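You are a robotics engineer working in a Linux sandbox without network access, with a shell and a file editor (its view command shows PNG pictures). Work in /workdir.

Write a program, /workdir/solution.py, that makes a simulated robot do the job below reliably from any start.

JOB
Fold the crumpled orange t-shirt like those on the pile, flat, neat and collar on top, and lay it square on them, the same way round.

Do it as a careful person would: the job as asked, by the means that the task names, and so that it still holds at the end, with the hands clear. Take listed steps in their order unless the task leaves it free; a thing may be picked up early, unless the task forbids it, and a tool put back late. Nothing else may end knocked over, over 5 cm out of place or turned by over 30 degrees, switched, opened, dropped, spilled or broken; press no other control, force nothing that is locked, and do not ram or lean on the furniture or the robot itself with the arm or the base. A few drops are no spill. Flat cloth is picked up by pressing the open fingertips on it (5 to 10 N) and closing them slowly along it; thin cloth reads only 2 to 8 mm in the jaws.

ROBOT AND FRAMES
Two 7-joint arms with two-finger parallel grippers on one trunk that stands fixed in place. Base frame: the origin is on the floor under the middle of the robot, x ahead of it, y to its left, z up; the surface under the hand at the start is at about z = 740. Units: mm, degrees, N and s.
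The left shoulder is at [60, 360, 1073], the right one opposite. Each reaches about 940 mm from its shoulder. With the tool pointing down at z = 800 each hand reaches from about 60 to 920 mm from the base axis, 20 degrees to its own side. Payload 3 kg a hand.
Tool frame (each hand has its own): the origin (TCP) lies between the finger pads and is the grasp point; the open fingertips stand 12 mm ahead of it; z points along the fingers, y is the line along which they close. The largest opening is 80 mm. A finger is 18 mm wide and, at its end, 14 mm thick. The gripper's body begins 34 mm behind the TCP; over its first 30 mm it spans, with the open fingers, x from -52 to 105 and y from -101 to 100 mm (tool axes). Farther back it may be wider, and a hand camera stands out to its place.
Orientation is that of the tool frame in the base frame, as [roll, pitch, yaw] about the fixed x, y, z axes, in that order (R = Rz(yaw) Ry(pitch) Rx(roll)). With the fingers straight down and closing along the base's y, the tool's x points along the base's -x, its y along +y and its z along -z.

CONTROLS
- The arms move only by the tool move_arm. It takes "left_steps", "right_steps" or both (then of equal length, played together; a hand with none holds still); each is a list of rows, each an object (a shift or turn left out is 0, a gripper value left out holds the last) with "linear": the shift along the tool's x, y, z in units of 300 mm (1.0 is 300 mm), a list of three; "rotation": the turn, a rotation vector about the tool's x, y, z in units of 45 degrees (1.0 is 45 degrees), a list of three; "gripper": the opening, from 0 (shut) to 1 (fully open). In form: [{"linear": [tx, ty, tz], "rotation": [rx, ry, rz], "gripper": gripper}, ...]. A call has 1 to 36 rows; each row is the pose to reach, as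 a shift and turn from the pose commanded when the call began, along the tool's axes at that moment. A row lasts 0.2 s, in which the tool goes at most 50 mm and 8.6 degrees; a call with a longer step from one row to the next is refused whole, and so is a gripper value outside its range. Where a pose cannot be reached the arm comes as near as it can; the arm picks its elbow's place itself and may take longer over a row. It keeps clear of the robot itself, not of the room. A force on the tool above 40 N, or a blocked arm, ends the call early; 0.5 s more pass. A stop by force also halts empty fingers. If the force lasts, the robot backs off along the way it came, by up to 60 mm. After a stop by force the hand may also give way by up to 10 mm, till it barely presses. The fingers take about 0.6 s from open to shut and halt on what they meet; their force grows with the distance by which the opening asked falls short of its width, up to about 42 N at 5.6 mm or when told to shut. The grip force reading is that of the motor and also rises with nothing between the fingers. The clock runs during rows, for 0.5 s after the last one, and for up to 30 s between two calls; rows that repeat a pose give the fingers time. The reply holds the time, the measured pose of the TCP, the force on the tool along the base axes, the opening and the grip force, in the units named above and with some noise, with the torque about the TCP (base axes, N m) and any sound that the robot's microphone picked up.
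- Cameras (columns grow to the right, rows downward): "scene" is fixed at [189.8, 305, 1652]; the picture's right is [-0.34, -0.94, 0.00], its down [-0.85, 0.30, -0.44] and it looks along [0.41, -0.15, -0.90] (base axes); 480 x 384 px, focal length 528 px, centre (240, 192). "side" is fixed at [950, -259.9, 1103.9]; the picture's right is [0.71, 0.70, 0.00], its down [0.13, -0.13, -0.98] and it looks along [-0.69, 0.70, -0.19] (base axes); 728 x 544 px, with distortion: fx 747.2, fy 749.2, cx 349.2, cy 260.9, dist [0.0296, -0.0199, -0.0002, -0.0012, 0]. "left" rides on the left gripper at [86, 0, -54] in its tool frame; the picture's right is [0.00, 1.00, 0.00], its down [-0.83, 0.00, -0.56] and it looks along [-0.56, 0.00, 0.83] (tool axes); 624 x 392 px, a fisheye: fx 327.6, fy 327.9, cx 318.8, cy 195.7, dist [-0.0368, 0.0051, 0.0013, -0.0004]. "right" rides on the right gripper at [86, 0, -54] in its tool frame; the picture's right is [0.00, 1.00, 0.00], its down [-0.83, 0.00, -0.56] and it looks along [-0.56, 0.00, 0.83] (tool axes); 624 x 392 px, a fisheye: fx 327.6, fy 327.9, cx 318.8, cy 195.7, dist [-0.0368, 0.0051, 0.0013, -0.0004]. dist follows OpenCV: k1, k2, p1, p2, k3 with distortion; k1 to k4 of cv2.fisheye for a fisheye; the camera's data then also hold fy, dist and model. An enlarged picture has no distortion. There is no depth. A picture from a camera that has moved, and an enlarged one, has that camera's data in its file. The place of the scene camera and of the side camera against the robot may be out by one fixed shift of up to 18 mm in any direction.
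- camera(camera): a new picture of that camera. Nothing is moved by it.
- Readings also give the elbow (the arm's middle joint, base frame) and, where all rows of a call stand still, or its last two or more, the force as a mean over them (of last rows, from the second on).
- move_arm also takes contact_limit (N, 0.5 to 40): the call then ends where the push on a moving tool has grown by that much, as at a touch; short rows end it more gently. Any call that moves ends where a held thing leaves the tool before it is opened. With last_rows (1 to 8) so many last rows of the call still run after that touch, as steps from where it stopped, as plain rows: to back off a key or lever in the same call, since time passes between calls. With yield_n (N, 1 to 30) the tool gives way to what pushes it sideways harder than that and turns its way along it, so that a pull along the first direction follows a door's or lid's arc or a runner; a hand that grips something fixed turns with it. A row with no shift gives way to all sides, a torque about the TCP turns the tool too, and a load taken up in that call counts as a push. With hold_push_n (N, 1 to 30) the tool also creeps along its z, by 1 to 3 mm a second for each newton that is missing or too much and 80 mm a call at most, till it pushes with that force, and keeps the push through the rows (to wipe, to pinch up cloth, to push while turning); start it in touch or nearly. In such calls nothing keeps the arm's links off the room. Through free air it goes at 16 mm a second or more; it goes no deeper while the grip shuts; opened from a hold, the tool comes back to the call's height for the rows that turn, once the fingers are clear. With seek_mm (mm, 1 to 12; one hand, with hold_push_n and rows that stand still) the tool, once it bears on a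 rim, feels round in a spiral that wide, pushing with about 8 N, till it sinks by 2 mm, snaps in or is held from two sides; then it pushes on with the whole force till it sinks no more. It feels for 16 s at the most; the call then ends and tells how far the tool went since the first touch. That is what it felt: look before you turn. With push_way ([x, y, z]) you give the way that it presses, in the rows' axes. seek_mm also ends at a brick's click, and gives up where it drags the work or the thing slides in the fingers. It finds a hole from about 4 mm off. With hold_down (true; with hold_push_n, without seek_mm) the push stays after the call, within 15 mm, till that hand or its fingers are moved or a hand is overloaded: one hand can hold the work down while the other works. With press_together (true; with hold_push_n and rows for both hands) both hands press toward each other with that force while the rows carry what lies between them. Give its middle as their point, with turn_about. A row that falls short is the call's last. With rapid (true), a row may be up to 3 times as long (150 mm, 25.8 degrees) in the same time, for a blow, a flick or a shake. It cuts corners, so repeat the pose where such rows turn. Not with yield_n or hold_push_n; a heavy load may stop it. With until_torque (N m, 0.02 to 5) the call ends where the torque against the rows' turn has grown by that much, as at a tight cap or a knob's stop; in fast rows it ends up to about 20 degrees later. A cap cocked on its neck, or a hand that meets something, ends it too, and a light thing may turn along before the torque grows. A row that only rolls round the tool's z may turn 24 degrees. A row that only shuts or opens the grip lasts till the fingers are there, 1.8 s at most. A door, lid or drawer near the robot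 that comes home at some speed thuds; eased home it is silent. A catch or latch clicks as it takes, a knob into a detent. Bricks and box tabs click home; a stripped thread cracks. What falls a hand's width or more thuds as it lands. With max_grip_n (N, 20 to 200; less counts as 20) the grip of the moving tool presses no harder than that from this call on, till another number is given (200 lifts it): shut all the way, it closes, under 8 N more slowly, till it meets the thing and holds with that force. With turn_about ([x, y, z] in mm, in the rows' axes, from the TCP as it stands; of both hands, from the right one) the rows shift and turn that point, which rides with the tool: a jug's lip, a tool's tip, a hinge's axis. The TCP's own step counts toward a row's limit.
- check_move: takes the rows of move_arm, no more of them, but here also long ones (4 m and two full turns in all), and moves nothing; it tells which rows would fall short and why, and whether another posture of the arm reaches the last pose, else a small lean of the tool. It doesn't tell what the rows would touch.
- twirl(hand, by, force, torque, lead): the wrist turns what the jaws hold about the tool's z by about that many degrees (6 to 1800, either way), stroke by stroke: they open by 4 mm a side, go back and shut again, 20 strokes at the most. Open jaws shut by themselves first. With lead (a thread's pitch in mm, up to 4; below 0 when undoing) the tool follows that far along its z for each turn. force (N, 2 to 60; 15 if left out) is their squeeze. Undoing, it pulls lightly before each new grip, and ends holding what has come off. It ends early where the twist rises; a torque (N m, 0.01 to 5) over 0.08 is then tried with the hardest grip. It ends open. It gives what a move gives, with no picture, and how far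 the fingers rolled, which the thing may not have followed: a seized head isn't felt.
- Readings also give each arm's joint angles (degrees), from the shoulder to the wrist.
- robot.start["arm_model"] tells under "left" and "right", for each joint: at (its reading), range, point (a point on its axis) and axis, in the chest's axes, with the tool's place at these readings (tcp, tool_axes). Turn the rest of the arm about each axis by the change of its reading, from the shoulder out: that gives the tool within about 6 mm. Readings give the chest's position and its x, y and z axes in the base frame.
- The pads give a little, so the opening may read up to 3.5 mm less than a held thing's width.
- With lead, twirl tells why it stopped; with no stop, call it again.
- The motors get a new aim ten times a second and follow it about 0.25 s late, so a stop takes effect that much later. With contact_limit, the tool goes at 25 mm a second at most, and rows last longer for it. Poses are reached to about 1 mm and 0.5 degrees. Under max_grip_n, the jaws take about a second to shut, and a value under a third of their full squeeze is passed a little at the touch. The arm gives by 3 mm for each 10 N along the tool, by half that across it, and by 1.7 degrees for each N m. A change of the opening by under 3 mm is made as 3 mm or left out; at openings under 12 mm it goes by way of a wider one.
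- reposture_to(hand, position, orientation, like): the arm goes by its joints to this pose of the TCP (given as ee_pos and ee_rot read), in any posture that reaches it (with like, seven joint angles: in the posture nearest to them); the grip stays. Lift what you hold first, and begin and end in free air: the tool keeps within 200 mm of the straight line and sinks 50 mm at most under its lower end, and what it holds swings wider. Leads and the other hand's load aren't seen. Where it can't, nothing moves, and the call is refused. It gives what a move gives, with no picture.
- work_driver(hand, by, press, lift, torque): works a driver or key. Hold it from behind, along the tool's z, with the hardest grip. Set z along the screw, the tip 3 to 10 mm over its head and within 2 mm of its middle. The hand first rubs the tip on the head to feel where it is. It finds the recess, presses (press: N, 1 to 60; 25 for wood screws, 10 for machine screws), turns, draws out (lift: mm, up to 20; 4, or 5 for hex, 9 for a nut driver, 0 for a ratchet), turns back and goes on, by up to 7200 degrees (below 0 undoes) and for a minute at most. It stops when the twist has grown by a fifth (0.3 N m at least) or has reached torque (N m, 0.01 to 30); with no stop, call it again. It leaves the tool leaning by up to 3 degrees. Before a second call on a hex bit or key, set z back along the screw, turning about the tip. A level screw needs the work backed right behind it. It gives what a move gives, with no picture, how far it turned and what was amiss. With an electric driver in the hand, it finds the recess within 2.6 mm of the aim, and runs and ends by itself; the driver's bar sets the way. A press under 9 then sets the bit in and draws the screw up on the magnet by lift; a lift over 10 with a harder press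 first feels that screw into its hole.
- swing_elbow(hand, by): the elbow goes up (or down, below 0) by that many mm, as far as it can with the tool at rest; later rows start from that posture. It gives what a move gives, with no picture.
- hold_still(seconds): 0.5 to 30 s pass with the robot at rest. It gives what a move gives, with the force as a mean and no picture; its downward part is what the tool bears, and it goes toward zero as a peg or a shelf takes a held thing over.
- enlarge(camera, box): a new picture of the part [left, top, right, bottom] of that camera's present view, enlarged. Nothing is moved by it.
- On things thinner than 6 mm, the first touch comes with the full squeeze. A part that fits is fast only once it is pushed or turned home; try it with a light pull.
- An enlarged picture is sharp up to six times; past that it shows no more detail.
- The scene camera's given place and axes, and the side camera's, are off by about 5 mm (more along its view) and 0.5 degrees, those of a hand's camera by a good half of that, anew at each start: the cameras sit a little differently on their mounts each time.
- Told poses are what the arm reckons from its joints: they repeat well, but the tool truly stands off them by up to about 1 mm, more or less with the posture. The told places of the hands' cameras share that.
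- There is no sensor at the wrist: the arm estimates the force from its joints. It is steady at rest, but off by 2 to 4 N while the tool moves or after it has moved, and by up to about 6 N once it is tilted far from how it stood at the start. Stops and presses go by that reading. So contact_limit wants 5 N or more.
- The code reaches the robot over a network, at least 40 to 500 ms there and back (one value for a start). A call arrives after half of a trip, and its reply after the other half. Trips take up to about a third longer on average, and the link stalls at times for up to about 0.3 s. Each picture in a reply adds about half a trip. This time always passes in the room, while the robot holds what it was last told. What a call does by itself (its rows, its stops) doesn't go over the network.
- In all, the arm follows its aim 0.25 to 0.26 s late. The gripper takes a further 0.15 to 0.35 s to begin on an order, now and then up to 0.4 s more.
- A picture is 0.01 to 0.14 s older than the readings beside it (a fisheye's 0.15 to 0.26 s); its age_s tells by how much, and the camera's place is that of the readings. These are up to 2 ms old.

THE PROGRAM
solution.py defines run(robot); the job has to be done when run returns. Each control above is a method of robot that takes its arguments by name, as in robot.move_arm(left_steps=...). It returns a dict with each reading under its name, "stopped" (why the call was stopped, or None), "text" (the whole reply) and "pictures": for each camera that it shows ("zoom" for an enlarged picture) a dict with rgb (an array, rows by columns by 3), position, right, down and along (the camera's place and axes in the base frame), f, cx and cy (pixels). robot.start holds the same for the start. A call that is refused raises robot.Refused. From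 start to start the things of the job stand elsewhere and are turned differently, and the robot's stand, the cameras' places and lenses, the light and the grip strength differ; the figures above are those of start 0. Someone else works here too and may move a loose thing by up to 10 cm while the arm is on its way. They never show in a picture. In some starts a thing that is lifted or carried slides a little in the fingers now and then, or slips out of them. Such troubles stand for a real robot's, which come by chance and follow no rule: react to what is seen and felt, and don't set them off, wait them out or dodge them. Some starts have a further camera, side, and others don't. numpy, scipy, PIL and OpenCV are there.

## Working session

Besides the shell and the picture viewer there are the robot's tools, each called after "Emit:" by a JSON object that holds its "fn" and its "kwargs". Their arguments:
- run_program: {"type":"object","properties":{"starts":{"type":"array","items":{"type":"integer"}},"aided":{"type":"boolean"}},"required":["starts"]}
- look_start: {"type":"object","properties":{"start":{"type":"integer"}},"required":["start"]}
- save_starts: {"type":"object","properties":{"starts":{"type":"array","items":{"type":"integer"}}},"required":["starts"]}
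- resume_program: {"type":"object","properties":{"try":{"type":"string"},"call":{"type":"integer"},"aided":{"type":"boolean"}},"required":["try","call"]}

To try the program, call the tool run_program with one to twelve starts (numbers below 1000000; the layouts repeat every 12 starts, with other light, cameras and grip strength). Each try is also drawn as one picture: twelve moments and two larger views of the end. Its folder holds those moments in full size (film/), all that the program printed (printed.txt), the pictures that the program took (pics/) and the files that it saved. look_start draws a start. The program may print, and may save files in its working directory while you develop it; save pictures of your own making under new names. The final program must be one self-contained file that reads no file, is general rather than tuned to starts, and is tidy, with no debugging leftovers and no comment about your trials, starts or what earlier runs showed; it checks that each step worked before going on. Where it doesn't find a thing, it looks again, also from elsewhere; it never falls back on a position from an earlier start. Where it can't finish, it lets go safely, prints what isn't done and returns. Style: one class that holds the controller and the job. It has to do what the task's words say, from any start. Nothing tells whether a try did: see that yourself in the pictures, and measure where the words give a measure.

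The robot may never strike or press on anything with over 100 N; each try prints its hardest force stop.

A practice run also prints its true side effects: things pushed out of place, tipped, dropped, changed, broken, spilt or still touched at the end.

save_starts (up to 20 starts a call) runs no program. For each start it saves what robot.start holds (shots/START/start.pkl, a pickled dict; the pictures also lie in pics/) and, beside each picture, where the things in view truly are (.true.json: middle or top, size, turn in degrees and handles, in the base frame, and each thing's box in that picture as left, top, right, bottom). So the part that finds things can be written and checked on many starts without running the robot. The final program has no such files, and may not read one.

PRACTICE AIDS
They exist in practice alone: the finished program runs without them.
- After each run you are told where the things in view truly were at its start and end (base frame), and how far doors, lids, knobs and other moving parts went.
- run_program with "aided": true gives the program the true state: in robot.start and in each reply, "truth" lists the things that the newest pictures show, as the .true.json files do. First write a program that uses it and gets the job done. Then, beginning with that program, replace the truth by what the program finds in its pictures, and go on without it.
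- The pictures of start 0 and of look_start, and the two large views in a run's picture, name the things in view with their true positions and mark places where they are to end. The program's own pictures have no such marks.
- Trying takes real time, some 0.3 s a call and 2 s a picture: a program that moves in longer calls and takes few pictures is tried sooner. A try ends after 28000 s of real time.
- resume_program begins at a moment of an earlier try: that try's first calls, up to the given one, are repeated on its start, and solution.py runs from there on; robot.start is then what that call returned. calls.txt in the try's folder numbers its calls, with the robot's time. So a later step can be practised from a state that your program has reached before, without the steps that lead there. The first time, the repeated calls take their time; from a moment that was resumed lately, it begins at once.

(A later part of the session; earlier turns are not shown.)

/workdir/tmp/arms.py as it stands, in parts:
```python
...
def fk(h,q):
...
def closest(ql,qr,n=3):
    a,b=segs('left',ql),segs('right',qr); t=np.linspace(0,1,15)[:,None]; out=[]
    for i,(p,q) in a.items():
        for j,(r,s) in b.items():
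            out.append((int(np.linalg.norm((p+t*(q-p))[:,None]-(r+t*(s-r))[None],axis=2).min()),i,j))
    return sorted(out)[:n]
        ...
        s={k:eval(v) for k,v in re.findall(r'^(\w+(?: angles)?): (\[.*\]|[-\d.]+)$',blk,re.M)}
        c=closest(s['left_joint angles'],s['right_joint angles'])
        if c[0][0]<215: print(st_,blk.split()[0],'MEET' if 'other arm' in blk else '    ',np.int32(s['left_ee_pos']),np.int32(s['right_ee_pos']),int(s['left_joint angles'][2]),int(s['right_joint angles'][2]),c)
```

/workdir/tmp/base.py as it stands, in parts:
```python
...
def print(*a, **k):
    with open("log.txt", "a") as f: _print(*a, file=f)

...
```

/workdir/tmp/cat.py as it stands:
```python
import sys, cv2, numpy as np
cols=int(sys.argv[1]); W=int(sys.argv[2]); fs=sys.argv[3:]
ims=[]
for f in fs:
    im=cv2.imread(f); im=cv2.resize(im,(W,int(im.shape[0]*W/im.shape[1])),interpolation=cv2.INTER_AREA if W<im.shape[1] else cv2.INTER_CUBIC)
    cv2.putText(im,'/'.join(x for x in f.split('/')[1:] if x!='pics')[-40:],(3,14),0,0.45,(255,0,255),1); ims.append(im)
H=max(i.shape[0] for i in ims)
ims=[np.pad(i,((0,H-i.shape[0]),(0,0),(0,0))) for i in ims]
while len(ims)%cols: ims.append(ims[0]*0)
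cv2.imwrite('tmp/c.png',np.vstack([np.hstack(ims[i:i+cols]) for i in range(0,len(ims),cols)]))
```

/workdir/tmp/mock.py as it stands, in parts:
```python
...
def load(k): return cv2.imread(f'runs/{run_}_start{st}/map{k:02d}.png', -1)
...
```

```bash
cd /workdir && for s in 0 24; do sed -n '/STEP fold_in_half/,$p' runs/024_start$s/log.txt | head -48 | cut -c1-250; echo; done; python tmp/arms.py 024 0 45
```

```text
STEP fold_in_half 1 True
packet [446. 140.] 90.0 663.0 273.0 0.0
corners [   0. -112.] [  2. 113.]
corners [ 663. -110.] [663. 109.]
  #18 t=44.8 (215) l[560,154,835] F[0,-2,0] o47.8 j[1,123,42,-162] r[333,156,833] F[-1,-1,-2] o47.9 j[9,122,29,94]
  #19 t=46.2 (216) l[560,154,775] F[1,-2,0] o47.8 j[0,121,35,-163] r[333,155,774] F[-1,0,0] o47.9 j[5,120,24,100]
  #20 t=48.9 (217) l[560,154,753] F[0,-2,1] o47.8 j[0,120,33,-163] r[333,156,754] F[0,-2,5] o48.3 j[4,118,23,101]
dip left 0.2
dip right 0.1
  #21 t=50.0 (218) l[560,153,755] F[1,-1,0] o47.8 j[2,121,33,-165] r[333,156,755] F[0,-1,3] o47.9 j[4,118,25,100]
  #22 t=52.6 (219) l[560,163,755] F[0,-2,1] o0.0 j[2,122,32,-166] r[334,166,754] F[0,-3,-1] o0.0 j[5,116,26,99]
  #23 t=53.6 (220) l[560,163,755] F[0,-2,1] o0.0 j[2,122,32,-166] r[334,165,754] F[0,-3,-1] o0.0 j[5,116,26,99]
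draw 388.8 230.0 0.0
  #24 t=58.9 (222) l[561,-121,984] F[0,-1,1] o0.0 j[6,88,61,-134] r[333,-119,982] F[-1,0,-1] o0.0 j[-5,162,42,70]
  #25 t=62.5 (224) l[560,197,964] F[1,-2,1] o0.0 j[0,128,48,-163] r[333,199,963] F[-1,-1,0] o0.0 j[2,114,45,81]
corners [ 275. -110.] [275. 109.]
  #26 t=65.8 (226) l[557,374,772] F[1,-2,1] o0.0 j[-8,126,39,-186] r[338,375,770] F[-1,-1,1] o0.0 j[2,59,52,84]
  #27 t=67.3 (227) l[557,374,772] F[1,-1,1] o40.0 j[-8,126,39,-186] r[338,374,771] F[-1,0,0] o40.0 j[2,60,52,84]
  #28 t=69.6 (228) l[557,437,852] F[1,-1,0] o40.0 j[-12,126,48,-190] r[338,437,850] F[-2,0,0] o40.0 j[1,46,52,84]
work [443.1 146.3]
  #29 t=76.5 (231) l[463,646,1292] F[1,-2,0] o80.1 j[-25,84,109,-33] r[423,146,1292] F[0,0,1] o80.1 j[9,48,113,56]
  #30 t=78.4 (232) l[463,646,1292] F[1,-2,0] o80.1 j[-25,84,109,-33] r[423,146,1292] F[0,0,1] o80.1 j[9,48,113,56]
pile [475.7 -94.7] 1.2 [356. 282.]
STEP lay_on_pile 1 True
  #31 t=81.7 (233) l[392,380,1291] F[0,-2,-1] o80.1 j[-4,112,111,-1] r[445,-95,1292] F[-1,0,0] o80.1 j[1,91,108,32]
pile [475.7 -94.7] 1.2 [356. 282.]
aside 0 3.5
packet [446.  82.] 90.0 333.0 273.0 0.0
corners [ 333. -110.] [333. 109.]
  #32 t=88.5 (236) l[557,396,848] F[2,-2,-2] o60.0 j[-20,127,48,-195] r[339,395,848] F[-1,-1,0] o60.0 j[10,54,61,76]
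  #33 t=90.5 (237) l[558,396,788] F[0,-2,1] o60.0 j[-17,126,42,-197] r[338,394,788] F[-2,-1,0] o60.0 j[9,51,57,77]
  #34 t=94.5 (239) l[558,395,756] F[1,-1,1] o60.2 j[-15,124,39,-198] r[338,395,757] F[0,-1,1] o59.8 j[9,46,56,77]
  #35 t=96.3 (240) l[558,395,756] F[1,-2,0] o60.0 j[-15,124,39,-198] r[338,396,757] F[0,-2,1] o59.8 j[9,46,57,76]
dip left -1.0
dip right -0.2
  #36 t=97.3 (241) l[557,395,757] F[2,-2,0] o60.0 j[-16,125,38,-196] r[338,395,757] F[-1,-1,0] o60.0 j[9,50,54,77]
  #37 t=100.1 (242) l[557,382,757] F[2,-2,0] o0.0 j[-15,125,38,-195] r[341,382,758] F[-2,1,0] o0.0 j[8,57,50,79]
  #38 t=101.1 (243) l[557,382,757] F[2,-2,0] o0.0 j[-15,125,38,-195] r[341,382,757] F[-2,1,0] o0.0 j[8,57,50,79]
  #39 t=103.0 (244) l[558,323,865] F[1,-2,0] o0.0 j[-17,127,50,-182] r[334,323,865] F[-1,0,-2] o0.0 j[10,84,50,88]
  #40 t=108.8 (246) l[444,251,1096] F[1,-2,0] o0.0 j[-10,145,61,-81] r[448,28,1097] F[-1,-2,0] o0.0 j[-11,124,52,-56]
  #41 t=112.5 (248) l[256,172,1121] F[1,-2,0] o0.0 j[6,162,74,-60] r[259,-49,1120] F[-1,-2,-2] o0.0 j[3,153,58,-44] !! ['stopped in row 10 (right hand): the arm was blocked (forearm on something outside); the commanded pose is now the measured one']
SETBACK an arm could not follow its way
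  #42 t=116.4 (250) l[420,689,1293] F[0,-3,0] o79.7 j[-28,87,107,-39] r[381,188,1292] F[-2,-2,1] o80.1 j[16,48,110,62]
  #43 t=118.7 (251) l[420,689,1292] F[0,-3,1] o79.7 j[12,88,107,-40] r[380,188,1292] F[0,-2,0] o80.1 j[16,48,109,62]
pile [475.7 -94.7] 1.2 [356. 282.]
STEP lay_on_pile 1 True
  #44 t=121.8 (253) l[394,380,1291] F[0,-1,0] o79.7 j[26,111,112,-18] r[445,-96,1292] F[-1,0,0] o80.1 j[4,91,108,32]
  #45 t=124.0 (254) l[393,380,1292] F[1,-3,1] o79.7 j[0,111,111,-3] r[445,-95,1292] F[0,0,-1] o80.1 j[4,91,108,32]

STEP fold_in_half 1 True
packet [470. 141.] 89.0 663.0 273.0 0.0
corners [   0. -113.] [ -1. 114.]
corners [ 663. -109.] [662. 110.]
  #18 t=48.1 (238) l[586,152,835] F[1,0,1] o48.0 j[-1,121,38,-162] r[358,154,834] F[1,-1,1] o48.0 j[4,121,28,90]
  #19 t=49.5 (239) l[586,153,775] F[1,-1,0] o48.0 j[0,119,32,-162] r[358,154,774] F[2,-2,1] o48.0 j[1,118,23,94]
  #20 t=52.1 (240) l[586,153,753] F[0,0,1] o48.0 j[0,118,30,-162] r[358,155,754] F[1,-3,4] o48.2 j[0,117,21,95]
dip left 0.5
dip right 0.1
  #21 t=53.2 (241) l[586,153,755] F[0,-1,0] o48.0 j[1,119,29,-164] r[358,154,755] F[2,-2,2] o48.0 j[0,116,23,95]
  #22 t=55.6 (242) l[587,163,755] F[1,-1,0] o0.0 j[1,119,29,-165] r[358,164,754] F[2,-1,0] o0.0 j[1,114,25,94]
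  #23 t=56.6 (242) l[587,163,755] F[1,-1,0] o0.0 j[1,119,29,-165] r[358,164,754] F[2,-1,0] o0.0 j[1,114,25,94]
draw 390.0 230.0 0.0
  #24 t=61.9 (245) l[580,-123,982] F[0,0,0] o0.0 j[6,84,62,-136] r[353,-121,982] F[0,0,0] o0.0 j[-10,162,39,73]
  #25 t=65.5 (246) l[586,195,964] F[1,0,0] o0.0 j[0,125,46,-163] r[358,197,963] F[0,1,2] o0.0 j[-4,112,45,78]
corners [ 274. -116.] [274. 103.]
  #26 t=68.8 (248) l[593,372,772] F[0,0,1] o0.0 j[-7,121,37,-186] r[372,375,771] F[0,1,2] o0.0 j[-2,52,54,80]
  #27 t=70.2 (249) l[592,372,772] F[0,0,1] o40.0 j[-7,121,37,-186] r[372,375,770] F[0,1,2] o40.0 j[-2,52,54,80]
  #28 t=72.5 (250) l[593,435,852] F[0,-1,-1] o40.0 j[-9,122,46,-190] r[373,438,850] F[1,1,1] o40.0 j[-4,47,45,82]
work [444.3 145. ]
  #29 t=79.2 (253) l[464,644,1293] F[0,-1,-2] o80.1 j[-24,85,109,-33] r[424,144,1292] F[-2,1,2] o80.1 j[6,48,113,55]
pile [472.3 -96. ] 0.5 [356. 282.]
STEP lay_on_pile 1 True
  #30 t=81.7 (254) l[394,379,1292] F[1,0,0] o80.1 j[-7,111,111,1] r[443,-97,1293] F[0,1,1] o80.1 j[-2,91,108,32]
pile [472.3 -96. ] 0.5 [356. 282.]
aside 0 1.8
packet [475.5  78.9] 89.0 336.0 273.0 0.0
corners [ 336. -109.] [336. 110.]
  #31 t=88.3 (257) l[592,393,849] F[2,0,0] o60.1 j[-20,122,47,-196] r[371,396,848] F[1,0,2] o60.1 j[4,57,53,66]
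  #32 t=89.7 (258) l[592,393,789] F[1,0,0] o60.1 j[-16,121,41,-198] r[372,396,788] F[1,-1,1] o60.1 j[3,53,50,68]
  #33 t=93.8 (259) l[593,393,756] F[0,1,1] o60.1 j[-16,120,38,-200] r[372,396,758] F[3,1,3] o59.8 j[3,48,50,67]
  #34 t=95.3 (260) l[592,393,756] F[1,1,1] o59.8 j[-16,120,38,-200] r[372,396,757] F[2,1,2] o60.1 j[3,49,49,68]
dip left 0.1
dip right -0.2
  #35 t=96.5 (261) l[592,393,756] F[0,0,0] o60.1 j[-16,120,37,-198] r[371,395,758] F[2,0,2] o60.1 j[3,52,46,68]
  #36 t=99.0 (262) l[592,379,757] F[2,-1,-2] o0.0 j[-16,120,37,-197] r[377,384,758] F[1,-1,2] o0.0 j[3,58,43,69]
  #37 t=100.0 (263) l[592,380,757] F[2,-1,-3] o0.0 j[-16,120,37,-197] r[377,384,758] F[1,-1,2] o0.0 j[3,58,43,69]
  #38 t=102.1 (264) l[592,321,867] F[0,-1,0] o0.0 j[-20,123,48,-185] r[368,323,866] F[1,0,3] o0.0 j[4,80,49,83]
  #39 t=109.0 (267) l[475,248,1098] F[0,0,1] o0.0 j[34,138,68,-100] r[478,23,1097] F[1,0,2] o0.0 j[-14,121,53,-58]
  #40 t=110.4 (268) l[475,249,1098] F[2,0,0] o0.0 j[26,139,66,-96] r[477,23,1097] F[1,1,2] o0.0 j[-14,121,53,-58] !! ['left hand SHORT: row 1']
  #41 t=114.0 (269) l[260,174,1123] F[0,1,0] o0.0 j[26,159,86,-82] r[261,-48,1119] F[1,1,3] o0.0 j[1,152,58,-42] !! ['stopped in row 11 (right hand): the arm was blocked (forearm on something outside); the commanded pose is now the measured one']
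SETBACK an arm could not follow its way
  #42 t=117.9 (271) l[422,687,1291] F[0,-1,-2] o79.9 j[7,88,107,-40] r[382,187,1292] F[0,3,2] o79.9 j[12,48,110,61]
pile [472.3 -96. ] 0.5 [356. 282.]
STEP lay_on_pile 1 True
  #43 t=120.9 (273) l[395,380,1292] F[1,1,-1] o79.9 j[23,111,112,-16] r[442,-97,1292] F[0,1,2] o79.9 j[1,91,108,32]
pile [472.3 -96. ] 0.5 [356. 282.]
aside 0 1.8

0 9      [419 396 759] [ 423  145 1291] 0 13 [(208, 'elbow', 'cam'), (210, 'fore', 'hand'), (224, 'elbow', 'hand')]
0 10      [419 396 759] [ 423  145 1291] 0 13 [(208, 'elbow', 'cam'), (210, 'fore', 'hand'), (223, 'elbow', 'hand')]
0 11      [419 396 759] [ 423  145 1291] 0 13 [(207, 'elbow', 'cam'), (209, 'fore', 'hand'), (222, 'elbow', 'hand')]
0 12      [419 396 759] [ 423  145 1291] 0 13 [(208, 'elbow', 'cam'), (210, 'fore', 'hand'), (223, 'elbow', 'hand')]
0 25      [560 196 964] [333 198 963] 0 1 [(191, 'fore', 'l7'), (204, 'wrist', 'l7'), (205, 'fore', 'wrist')]
0 26      [557 373 771] [337 374 770] -7 1 [(191, 'base', 'cam'), (214, 'j2', 'fore'), (225, 'base', 'fore')]
0 27      [557 373 771] [337 374 770] -7 1 [(192, 'base', 'cam'), (216, 'j2', 'fore'), (226, 'base', 'fore')]
0 28      [556 437 851] [338 437 849] -12 1 [(190, 'base', 'cam'), (191, 'j2', 'fore'), (208, 'upper', 'fore')]
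0 32      [557 395 847] [338 394 847] -20 10 [(179, 'base', 'cam'), (208, 'upper', 'fore'), (210, 'upper', 'wrist')]
0 33      [557 395 788] [338 394 787] -17 9 [(188, 'base', 'cam'), (214, 'base', 'fore'), (214, 'base', 'wrist')]
0 34      [557 395 755] [338 395 756] -15 8 [(199, 'base', 'cam'), (213, 'base', 'fore'), (213, 'base', 'wrist')]
0 35      [557 395 755] [338 395 756] -15 8 [(199, 'base', 'cam'), (214, 'base', 'fore'), (214, 'base', 'wrist')]
0 36      [557 394 757] [338 394 757] -16 8 [(200, 'base', 'cam'), (218, 'base', 'fore'), (218, 'base', 'wrist')]
0 37      [557 381 756] [341 381 757] -15 8 [(202, 'base', 'cam'), (227, 'base', 'fore'), (227, 'base', 'wrist')]
0 38      [557 382 756] [341 381 757] -15 8 [(202, 'base', 'cam'), (227, 'base', 'fore'), (227, 'base', 'wrist')]
0 39      [558 323 865] [334 322 864] -17 10 [(180, 'base', 'cam'), (226, 'fore', 'fore'), (226, 'fore', 'wrist')]
0 46      [555 393 847] [337 395 848] -12 12 [(178, 'base', 'cam'), (205, 'j2', 'fore'), (207, 'upper', 'fore')]
0 47      [556 393 787] [336 395 788] -12 10 [(186, 'base', 'cam'), (210, 'j2', 'fore'), (212, 'base', 'fore')]
0 48      [556 393 756] [336 395 756] -10 10 [(198, 'base', 'cam'), (212, 'base', 'fore'), (212, 'base', 'wrist')]
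0 49      [556 392 756] [336 395 756] -10 10 [(198, 'base', 'cam'), (213, 'base', 'fore'), (213, 'base', 'wrist')]
```

```bash
cd /workdir && python - <<'EOF'
import re,glob,sys
sys.path.insert(0,'tmp')
from arms import *
for f in sorted(glob.glob('runs/02[024]_start*/full.txt')):
    t=open(f).read().split('--- #')[1:]
    n=0
    for blk in t:
        if 'outside' in blk or 'leant' in blk:
            s={k:eval(v) for k,v in re.findall(r'^(\w+(?: angles)?): (\[.*\]|[-\d.]+)$',blk,re.M)}
            h='left' if 'the left' in blk else 'right'
            P,A,T=fk(h,s[h+'_joint angles'])
            print(f[5:-9],blk.split()[0],h,np.int32(s[h+'_ee_pos']),'el',np.int32(s[h+'_elbow']),'wr',np.int32(P[4]),np.int32(s[h+'_joint angles']),re.findall(r'\((\w+ ?\w* on something)|the (.* leant.*)',blk)); n+=1
            if n>2: break
EOF
grep -h "side effects\|gate" runs/024_start24/*.txt | head -3 | cut -c1-200; python - <<'EOF'
import json
for s in (0,10,3,8):
  for c in ('scene','side'):
    try: d=json.load(open(f'/workdir/shots/{s}/pics/000_{c}.true.json'))
    except Exception as e: continue
    t=d['things'] if isinstance(d,dict) else d
    print(s,c,[(x['name'],x.get('centre'),x.get('size')) for x in t if 'shirt' not in x['name']])
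EOF
```

```text
020_start0 83 right [427  32 974] el [ 336 -442 1228] wr [ 414  -59 1179] [-33  61  94 124 -68  76  19] [('', 'right upper arm leant on something, up to 127 N'), ('upper arm on something', '')]
020_start0 84 right [427  43 974] el [ 338 -429 1229] wr [ 415  -46 1180] [-30  61  93 122 -67  76  20] [('', 'right upper arm leant on something, up to 71 N')]
020_start0 109 right [ 322   89 1075] el [ 303 -427 1281] wr [ 305  -34 1261] [-33  53 108 130 -63  70  53] [('', 'right upper arm leant on something, up to 38 N'), ('upper arm on something', '')]
022_start0 46 right [ 359   53 1233] el [ 268 -441 1312] wr [ 318  -66 1419] [-39  49 123 114 -52  87  52] [('', 'right upper arm leant on something, up to 32 N'), ('upper arm on something', '')]
022_start0 47 right [ 360   53 1234] el [ 268 -441 1311] wr [ 318  -67 1419] [-39  49 123 114 -52  87  51] [('', 'right upper arm leant on something, up to 14 N')]
022_start0 48 right [ 465  188 1412] el [ 241 -237 1315] wr [ 415   20 1555] [ 12  38  82  45 -38  91  67] [('', 'right upper arm leant on something, up to 12 N')]
022_start10 8 right [ 303  -87 1099] el [ -33 -484 1360] wr [ 184 -170 1271] [ 54 -43   1 158 -26  52  71] [('', 'right forearm leant on something, up to 38 N'), ('forearm on something', '')]
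022_start10 9 right [ 303  -87 1099] el [ -33 -484 1360] wr [ 184 -169 1270] [ 54 -43   1 158 -26  52  71] [('', 'right forearm leant on something, up to 15 N')]
022_start10 10 right [ 483  144 1412] el [ 184 -226 1344] wr [ 408    1 1570] [49 19 -5 47 14 92 48] [('', 'right forearm leant on something, up to 8 N')]
024_start0 41 right [ 259  -49 1120] el [ -38 -472 1363] wr [ 198 -164 1303] [ 50 -41   3 152  12  57 -44] [('', 'right forearm leant on something, up to 43 N'), ('forearm on something', '')]
024_start0 55 right [ 256  -54 1120] el [ -47 -471 1360] wr [ 195 -168 1304] [ 48 -42   4 153  14  59 -45] [('', 'right forearm leant on something, up to 38 N'), ('forearm on something', '')]
024_start10 40 right [ 266  -42 1119] el [  -7 -483 1367] wr [ 210 -163 1300] [ 58 -40  -4 152   6  55 -39] [('', 'right forearm leant on something, up to 46 N'), ('forearm on something', '')]
024_start10 41 right [ 380  189 1290] el [ 186 -183 1318] wr [ 383  103 1498] [ 52  26   4  47  11 110  60] [('', 'right forearm leant on something, up to 10 N')]
024_start10 54 right [ 276  -39 1117] el [  -1 -475 1373] wr [ 219 -158 1299] [ 58 -38  -5 150   6  55 -39] [('', 'right forearm leant on something, up to 61 N'), ('forearm on something', '')]
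024_start12 43 right [ 259  -51 1120] el [ -27 -483 1363] wr [ 202 -169 1303] [ 54 -42   0 152   9  57 -41] [('', 'right forearm leant on something, up to 35 N'), ('forearm on something', '')]
024_start12 44 right [ 384  180 1293] el [ 191 -188 1319] wr [ 390   95 1501] [ 48  26  10  47   8 110  60] [('', 'right forearm leant on something, up to 15 N')]
024_start12 57 right [ 261  -51 1121] el [ -37 -471 1364] wr [ 202 -165 1306] [ 50 -41   2 152  12  58 -44] [('', 'right forearm leant on something, up to 34 N'), ('forearm on something', '')]
024_start22 39 right [ 330   62 1097] el [ 344 -446 1207] wr [ 316  -62 1284] [-31  71 114 130 -72  87  57] [('', 'right upper arm leant on something, up to 72 N'), ('upper arm on something', '')]
024_start22 40 right [ 378  191 1292] el [ 255 -197 1279] wr [ 411   92 1491] [ 20  49  89  45 -43 116  81] [('', 'right upper arm leant on something, up to 20 N')]
024_start24 41 right [ 260  -48 1119] el [ -29 -474 1365] wr [ 203 -164 1303] [ 52 -41   0 152  11  57 -42] [('', 'right forearm leant on something, up to 123 N'), ('forearm on something', '')]
024_start24 54 right [ 261  -47 1122] el [ -20 -484 1365] wr [ 204 -166 1304] [ 56 -41  -2 152   8  56 -40] [('', 'right forearm leant on something, up to 28 N'), ('forearm on something', '')]
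024_start34 42 right [ 265  -45 1119] el [  -9 -483 1367] wr [ 210 -165 1301] [ 58 -40  -4 152   6  56 -39] [('', 'right forearm leant on something, up to 33 N'), ('forearm on something', '')]
024_start34 43 right [ 379  186 1292] el [ 185 -189 1321] wr [ 383   99 1499] [ 51  25   5  49  10 109  60] [('', 'right forearm leant on something, up to 22 N')]
0 scene []
0 side []
10 scene []
10 side []
3 scene []
3 side []
8 scene []
8 side []
```

View /workdir/runs/024_start24/film.png

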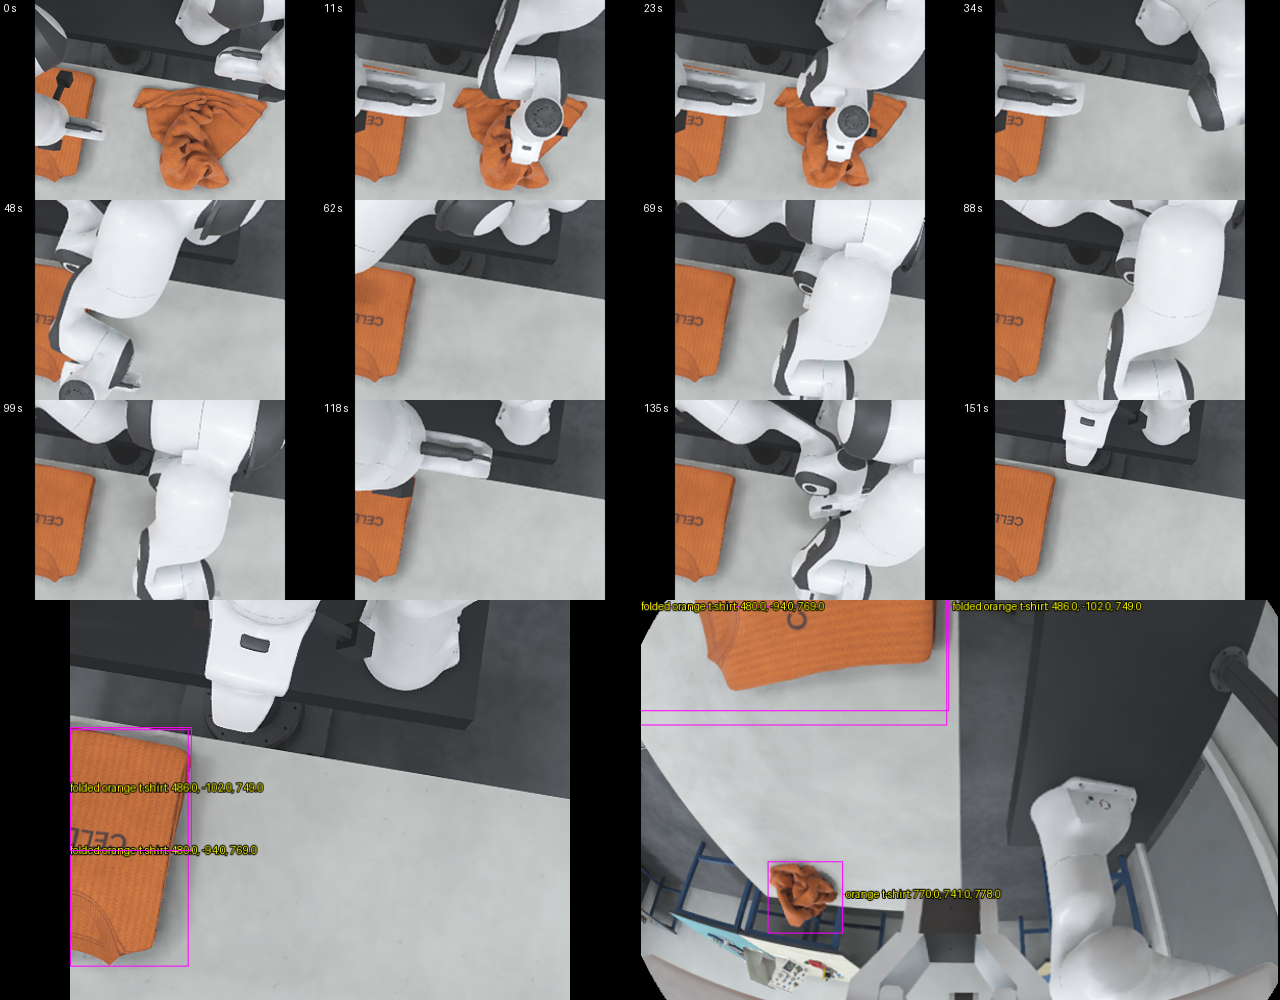

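```bash
cd /workdir && cat > tmp/joints.py <<'EOF'
import sys; sys.path.insert(0,'tmp')
from arms import *
run_,st_,a,b=sys.argv[1],sys.argv[2],int(sys.argv[3]),int(sys.argv[4])
for blk in open(f'runs/{run_}_start{st_}/full.txt').read().split('--- #')[1:]:
    n=int(blk.split()[0])
    if not a<=n<=b: continue
    s={k:eval(v) for k,v in re.findall(r'^(\w+(?: angles)?): (\[.*\]|[-\d.]+)$',blk,re.M)}
    print(n,*[f"{h[0]}{np.int32(s[h+'_ee_pos']).tolist()} j{np.int32(s[h+'_joint angles']).tolist()}".replace(', ',',') for h in ('left','right')],'el',np.int32(s['right_elbow']),closest(s['left_joint angles'],s['right_joint angles'],1),'OUT' if 'outside' in blk else '')
EOF
python tmp/joints.py 024 22 22 40; echo; python tmp/joints.py 024 10 22 41;echo;  python tmp/joints.py 024 34 38 73 | cut -c1-200
```

```text
22 l[527,165,753] j[13,32,7,124,4,35,-162] r[299,163,755] j[58,36,6,119,-45,25,103] el [ 184 -138 1277] [(243, 'fore', 'wrist')] 
23 l[532,-116,981] j[34,26,12,96,-6,58,-130] r[305,-118,981] j[53,-29,-2,162,-27,48,69] el [  14 -429 1389] [(220, 'fore', 'l7')] 
24 l[526,202,962] j[12,2,5,131,2,52,-162] r[299,199,963] j[65,15,4,116,-21,44,83] el [ 122 -210 1356] [(193, 'j2', 'cam')] 
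25 l[512,381,769] j[2,25,-4,135,3,33,-183] r[292,376,771] j[72,63,3,65,-22,49,87] el [ 150  -54 1143] [(151, 'base', 'cam')] 
26 l[512,381,769] j[2,25,-4,135,3,33,-183] r[293,376,771] j[72,63,3,65,-22,49,87] el [ 150  -54 1143] [(151, 'base', 'cam')] 
27 l[510,443,850] j[-2,13,-7,135,0,44,-188] r[292,438,843] j[59,74,39,44,-58,64,94] el [ 175  -55 1099] [(150, 'base', 'cam')] 
28 l[461,650,1292] j[-15,0,-16,84,-8,108,-33] r[420,150,1292] j[20,37,61,45,-20,115,68] el [ 243 -214 1300] [(279, 'elbow', 'cam')] 
29 l[461,650,1291] j[-15,0,-16,84,-8,108,-33] r[419,150,1291] j[43,26,12,47,7,112,57] el [ 204 -200 1317] [(278, 'elbow', 'cam')] 
30 l[391,379,1292] j[-2,-27,0,111,-1,111,-2] r[444,-91,1292] j[27,-5,3,90,8,107,32] el [ 104 -332 1395] [(335, 'hand', 'hand')] 
31 l[514,401,847] j[13,15,-19,135,11,45,-193] r[293,385,848] j[55,66,39,58,-58,71,93] el [ 196  -71 1142] [(136, 'base', 'cam')] 
33 l[513,401,788] j[13,23,-17,134,16,38,-197] r[294,396,789] j[59,74,36,49,-58,69,92] el [ 181  -57 1093] [(147, 'base', 'cam')] 
34 l[513,401,759] j[11,28,-15,133,18,35,-199] r[294,397,764] j[53,87,63,44,-87,78,94] el [ 191  -61 1049] [(158, 'base', 'cam')] 
35 l[513,401,759] j[11,28,-15,133,18,35,-199] r[294,397,764] j[53,87,63,44,-87,78,94] el [ 191  -61 1049] [(158, 'base', 'cam')] 
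36 l[513,388,759] j[12,27,-14,133,19,34,-198] r[295,384,764] j[48,85,62,53,-87,77,98] el [ 217  -73 1061] [(157, 'base', 'cam')] 
37 l[513,388,759] j[12,27,-14,133,19,34,-198] r[295,384,764] j[48,85,62,53,-87,77,98] el [ 217  -73 1061] [(158, 'base', 'cam')] 
38 l[516,328,866] j[21,12,-17,135,7,47,-180] r[293,324,865] j[28,70,70,83,-82,78,107] el [ 293 -145 1150] [(140, 'base', 'cam')] 
39 l[484,222,1097] j[28,-15,-14,130,9,71,-122] r[330,62,1097] j[-31,71,114,130,-72,87,57] el [ 344 -446 1207] [(254, 'hand', 'hand')] OUT
40 l[417,691,1292] j[-8,-3,-28,87,-11,106,-39] r[378,191,1292] j[20,49,89,45,-43,116,81] el [ 255 -197 1279] [(239, 'elbow', 'cam')] 

22 l[537,159,754] j[16,33,5,123,3,34,-164] r[311,165,754] j[63,37,1,117,-38,25,100] el [ 173 -130 1274] [(237, 'fore', 'wrist')] 
23 l[537,159,754] j[16,33,5,123,3,34,-164] r[311,165,754] j[63,37,1,117,-38,25,100] el [ 173 -130 1274] [(237, 'fore', 'wrist')] 
24 l[529,-121,982] j[34,26,12,95,-6,58,-132] r[301,-114,981] j[58,-29,-5,162,-30,49,76] el [  24 -435 1388] [(220, 'fore', 'l7')] 
25 l[540,196,963] j[12,4,5,129,1,51,-164] r[312,203,962] j[69,16,-1,114,-19,45,84] el [ 121 -200 1351] [(201, 'fore', 'l7')] 
26 l[556,372,770] j[1,29,-3,126,1,38,-184] r[337,379,770] j[72,68,0,55,-17,53,84] el [ 159  -51 1113] [(192, 'base', 'cam')] 
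27 l[556,372,770] j[2,29,-3,126,1,38,-184] r[337,379,769] j[72,68,0,56,-17,53,84] el [ 159  -51 1113] [(192, 'base', 'cam')] 
28 l[558,435,850] j[-1,19,-6,126,0,48,-189] r[339,442,849] j[73,68,-1,47,-18,48,85] el [ 152  -48 1111] [(182, 'j2', 'fore')] 
29 l[461,647,1291] j[-11,0,-19,84,-8,108,-33] r[422,148,1290] j[46,26,6,47,9,112,55] el [ 202 -198 1318] [(284, 'elbow', 'cam')] 
30 l[392,379,1291] j[0,-27,-2,111,-1,111,-1] r[442,-93,1291] j[32,-6,-1,91,8,107,33] el [ 102 -335 1396] [(336, 'hand', 'hand')] 
31 l[556,392,847] j[11,20,-15,126,10,48,-194] r[338,400,847] j[69,63,7,54,-30,58,71] el [ 162  -56 1140] [(180, 'base', 'cam')] 
32 l[556,392,787] j[11,28,-14,125,14,42,-197] r[338,400,786] j[69,70,6,50,-30,55,72] el [ 162  -51 1101] [(189, 'base', 'cam')] 
33 l[556,392,757] j[9,32,-13,124,15,39,-197] r[338,400,757] j[70,74,6,46,-30,54,72] el [ 162  -50 1075] [(201, 'base', 'cam')] 
34 l[556,392,757] j[9,32,-12,124,15,39,-197] r[338,401,757] j[70,75,6,46,-30,54,72] el [ 161  -49 1074] [(201, 'base', 'cam')] 
35 l[556,392,758] j[10,32,-13,125,15,38,-196] r[338,400,758] j[69,73,6,50,-30,51,73] el [ 164  -50 1086] [(201, 'base', 'cam')] 
36 l[556,379,758] j[11,32,-12,125,15,38,-195] r[341,388,758] j[68,69,5,57,-31,48,75] el [ 170  -54 1108] [(204, 'base', 'cam')] 
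37 l[556,379,758] j[11,32,-12,125,15,38,-195] r[341,388,758] j[68,69,5,57,-31,48,75] el [ 170  -54 1108] [(203, 'base', 'cam')] 
38 l[556,320,865] j[18,17,-14,127,6,49,-182] r[333,326,865] j[65,45,6,82,-25,49,88] el [ 168  -98 1235] [(177, 'base', 'cam')] 
39 l[437,251,1096] j[18,-30,-7,146,11,61,-82] r[439,27,1096] j[58,-7,-15,126,11,51,-53] el [  98 -337 1397] [(257, 'hand', 'hand')] 
40 l[263,180,1120] j[26,-61,6,161,18,73,-63] r[266,-42,1119] j[58,-40,-4,152,6,55,-39] el [  -7 -483 1367] [(254, 'hand', 'hand')] OUT
41 l[421,688,1292] j[-12,-2,-25,87,-10,107,-39] r[380,189,1290] j[52,26,4,47,11,110,60] el [ 186 -183 1318] [(238, 'elbow', 'cam')] 

38 l[540,382,757] j[20,32,-21,127,25,39,-199] r[324,376,758] j[71,67,4,58,-30,52,88] el [ 158  -52 1117] [(185, 'base', 'cam')] 
39 l[540,381,758] j[20,32,-21,127,25,39,-199] r[324,375,758] j[71,67,4,58,-30,52,88] el [ 158  -52 1117] [(185, 'base', 'cam')] 
40 l[545,324,866] j[30,17,-26,129,11,49,-182] r[323,316,865] j[64,43,8,87,-27,47,86] el [ 169 -107 1247] [(170, 'base', 'cam')] 
41 l[439,247,1095] j[29,-31,-16,146,5,60,-77] r[442,24,1095] j[56,-7,-14,125,12,51,-55] el [  99 -336 1396] [(255, 'hand', 'hand')] 
42 l[258,177,1119] j[34,-62,0,162,12,71,-57] r[265,-45,1119] j[58,-40,-4,152,6,56,-39] el [  -9 -483 1367] [(254, 'hand', 'hand')] OUT
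43 l[423,685,1293] j[-3,-2,-32,87,-11,107,-38] r[379,186,1292] j[51,25,5,49,10,109,60] el [ 185 -189 1321] [(241, 'elbow', 'cam')] 
44 l[422,687,1291] j[-44,-2,6,87,-9,106,-40] r[379,186,1291] j[51,25,5,49,10,109,59] el [ 184 -188 1322] [(233, 'elbow', 'cam')] 
45 l[395,379,1293] j[-38,-30,24,109,8,112,-16] r[436,-97,1291] j[35,-7,-4,92,7,107,32] el [  97 -341 1397] [(341, 'hand', 'hand')] 
46 l[540,395,848] j[-22,18,17,130,-2,46,-181] r[322,328,847] j[44,56,40,78,-62,65,101] el [ 233 -110 1193] [(165, 'base', 'cam')] 
48 l[541,396,788] j[-21,26,15,129,-6,39,-179] r[323,389,788] j[57,76,39,47,-63,70,93] el [ 190  -60 1085] [(174, 'base', 'cam')] 
49 l[541,395,757] j[-20,30,14,128,-8,36,-177] r[323,389,757] j[58,80,37,43,-63,69,93] el [ 183  -58 1063] [(187, 'base', 'cam')] 
50 l[541,395,758] j[-20,30,14,128,-7,36,-178] r[323,389,757] j[58,80,37,44,-62,68,93] el [ 183  -58 1063] [(187, 'base', 'cam')] 
51 l[541,396,758] j[-20,30,14,128,-8,36,-177] r[323,389,758] j[57,78,37,47,-63,66,94] el [ 190  -59 1071] [(186, 'base', 'cam')] 
52 l[541,383,758] j[-19,30,14,128,-8,36,-176] r[323,376,757] j[54,74,37,55,-64,64,97] el [ 207  -68 1093] [(185, 'base', 'cam')] 
53 l[541,383,758] j[-19,30,14,128,-8,36,-176] r[323,376,757] j[54,74,37,55,-64,64,97] el [ 207  -68 1093] [(185, 'base', 'cam')] 
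54 l[546,324,866] j[-16,16,19,129,-4,49,-171] r[324,316,864] j[38,54,45,84,-59,61,99] el [ 252 -135 1211] [(171, 'base', 'cam')] 
55 l[440,250,1097] j[-15,-32,22,144,28,67,-96] r[443,26,1098] j[13,-7,27,124,18,53,-59] el [  82 -315 1396] [(256, 'hand', 'hand')] 
56 l[231,16,1119] j[0,-60,45,146,52,79,-67] r[234,-207,1117] j[21,-68,6,162,18,83,-68] el [-187 -447 1267] [(252, 'hand', 'hand')] 
57 l[514,18,816] j[-87,-47,123,119,63,46,-93] r[520,-204,817] j[18,18,0,139,38,22,-108] el [ 228 -304 1347] [(243, 'hand', 'hand')] 
58 l[514,18,816] j[-87,-47,123,119,63,46,-93] r[520,-204,817] j[18,18,0,139,38,22,-108] el [ 227 -303 1348] [(243, 'hand', 'hand')] 
59 l[577,19,895] j[-91,-46,116,109,54,57,-90] r[582,-202,896] j[18,14,-4,129,26,35,-98] el [ 209 -314 1360] [(244, 'hand', 'hand')] 
60 l[577,20,983] j[-86,-39,108,108,47,64,-85] r[582,-202,984] j[18,4,-5,127,20,46,-91] el [ 164 -333 1381] [(242, 'hand', 'hand')] 
61 l[395,384,1291] j[-72,-43,41,109,19,117,-35] r[438,-92,1295] j[22,-6,8,90,8,108,32] el [  99 -331 1396] [(340, 'hand', 'hand')] 
62 l[394,379,1292] j[-3,-26,0,110,0,111,-3] r[438,-92,1294] j[22,-6,8,90,8,108,32] el [  99 -331 1396] [(334, 'hand', 'hand')] 
63 l[524,16,887] j[21,20,14,122,-5,37,-48] r[529,-202,891] j[20,7,-3,139,28,31,-98] el [ 177 -320 1374] [(237, 'cam', 'hand')] 
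64 l[525,16,827] j[22,27,13,121,-8,30,-47] r[529,-203,831] j[22,16,-3,138,37,24,-106] el [ 219 -300 1352] [(237, 'hand', 'hand')] 
65 l[526,16,792] j[23,32,11,120,-10,26,-46] r[529,-202,796] j[19,22,0,136,41,21,-111] el [ 245 -293 1334] [(238, 'cam', 'hand')] 
66 l[526,16,792] j[23,32,11,120,-10,26,-46] r[529,-203,799] j[20,21,-1,137,41,21,-110] el [ 242 -294 1336] [(237, 'cam', 'hand')] 
67 l[526,16,793] j[23,32,11,120,-10,26,-46] r[529,-202,800] j[20,21,-1,137,41,21,-110] el [ 242 -294 1336] [(237, 'cam', 'hand')] 
68 l[526,16,792] j[23,32,11,120,-10,26,-46] r[529,-202,800] j[20,21,-1,137,41,21,-110] el [ 242 -294 1336] [(237, 'cam', 'hand')] 
69 l[616,20,803] j[21,40,10,102,-11,37,-50] r[621,-203,807] j[19,30,-5,120,34,30,-105] el [ 279 -289 1304] [(238, 'hand', 'hand')] 
70 l[616,20,803] j[21,40,10,103,-11,37,-50] r[621,-203,807] j[19,30,-5,120,34,30,-105] el [ 279 -289 1304] [(240, 'cam', 'hand')] 
71 l[642,20,883] j[19,34,12,98,-9,48,-53] r[646,-202,887] j[20,23,-8,116,27,40,-98] el [ 253 -300 1329] [(238, 'hand', 'hand')] 
72 l[641,20,980] j[18,27,13,95,-7,58,-54] r[646,-202,984] j[21,14,-9,114,21,50,-92] el [ 212 -315 1359] [(237, 'hand', 'hand')] 
73 l[394,380,1291] j[-2,-27,0,111,0,110,-2] r[438,-93,1295] j[30,-6,1,91,7,108,33] el [ 100 -335 1395] [(336, 'hand', 'hand')] 
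```

```bash
cd /workdir && python - <<'EOF'
import re,glob,numpy as np
for st in (0,10,8):
    t=open(f'runs/020_start{st}/full.txt').read().split('--- #')[1:]
    for blk in t:
        s={k:eval(v) for k,v in re.findall(r'^(\w+(?: angles)?): (\[.*\]|[-\d.]+)$',blk,re.M)}
        if s['right_elbow'][1]<-385 or abs(s['right_joint angles'][2])>35: print(st,blk.split()[0],np.int32(s['right_ee_pos']),np.int32(s['right_elbow']),np.int32(s['right_joint angles']),np.int32(s['left_ee_pos']))
EOF
python tmp/cat.py 2 640 shots/0/pics/000_side.png shots/10/pics/000_side.png shots/22/pics/000_side.png shots/24/pics/000_right.png 2>&1 | tail -1
```

```text
0 73 [ 313 -108  984] [  38 -438 1389] [ 62 -28 -11 161 -35  47  75] [526 -96 980]
0 81 [295 414 768] [ 174  -54 1066] [ 61  79  35  43 -56  63  93] [516 378 770]
0 82 [296 414 888] [ 207  -71 1115] [ 49  75  63  50 -78  79  95] [515 378 879]
0 83 [427  32 974] [ 336 -442 1228] [-33  61  94 124 -68  76  19] [ 386  362 1193]
0 84 [427  43 974] [ 338 -429 1229] [-30  61  93 122 -67  76  20] [ 345  355 1292]
0 89 [307 355 901] [ 228 -116 1211] [ 44  53  42  76 -55  62  82] [496 380 906]
0 92 [289 417 788] [ 189  -59 1072] [ 55  81  51  47 -77  69  81] [519 384 789]
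0 93 [289 417 787] [ 189  -59 1072] [ 55  81  51  47 -77  69  81] [519 383 784]
0 94 [290 417 787] [ 189  -59 1072] [ 55  81  51  47 -77  69  81] [519 384 781]
0 95 [298 396 788] [ 219  -74 1096] [ 49  76  51  58 -78  67  85] [520 360 781]
0 96 [297 396 788] [ 218  -75 1096] [ 49  76  51  58 -78  67  85] [520 360 781]
0 97 [297 396 788] [ 218  -75 1096] [ 49  76  51  58 -78  67  85] [519 360 785]
0 98 [297 396 788] [ 218  -75 1096] [ 49  76  51  58 -78  67  85] [520 360 785]
0 99 [297 395 787] [ 219  -76 1097] [ 49  76  51  58 -78  67  85] [519 360 865]
0 100 [297 395 787] [ 219  -76 1097] [ 49  76  51  58 -78  67  85] [509 375 847]
0 101 [298 395 787] [ 218  -76 1095] [ 49  76  51  58 -78  67  85] [509 374 787]
0 102 [297 395 787] [ 218  -76 1095] [ 49  76  51  58 -78  67  85] [510 375 758]
0 103 [297 395 787] [ 218  -75 1097] [ 49  76  51  58 -78  67  85] [510 375 757]
0 104 [297 395 787] [ 218  -76 1096] [ 49  76  51  58 -78  67  85] [510 353 758]
0 105 [297 395 787] [ 218  -76 1096] [ 49  76  51  58 -78  67  85] [510 353 758]
0 106 [285 336 857] [ 261 -124 1175] [ 36  63  56  80 -70  70 108] [521 332 855]
0 109 [ 322   89 1075] [ 303 -427 1281] [-33  53 108 130 -63  70  53] [ 478  249 1072]
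10 71 [298 -90 983] [  51 -438 1390] [ 68 -27 -13 161 -38  48  83] [ 507 -101  981]
8 71 [ 440 -186  952] [  70 -392 1398] [ 42 -16 -21 160 -49  20  67] [ 658 -208  952]
8 101 [ 409 -269 1097] [ -39 -477 1361] [ 36 -40 -25 150  -2  62 -74] [ 406  -57 1094]
8 107 [ 738 -264  990] [ 275 -269 1301] [  35   33  -38   91   38   66 -106] [734 -51 985]
8 108 [ 594 -162 1291] [ 223 -252 1335] [ 54  26 -56  57  25 121   8] [ 453  346 1292]
```

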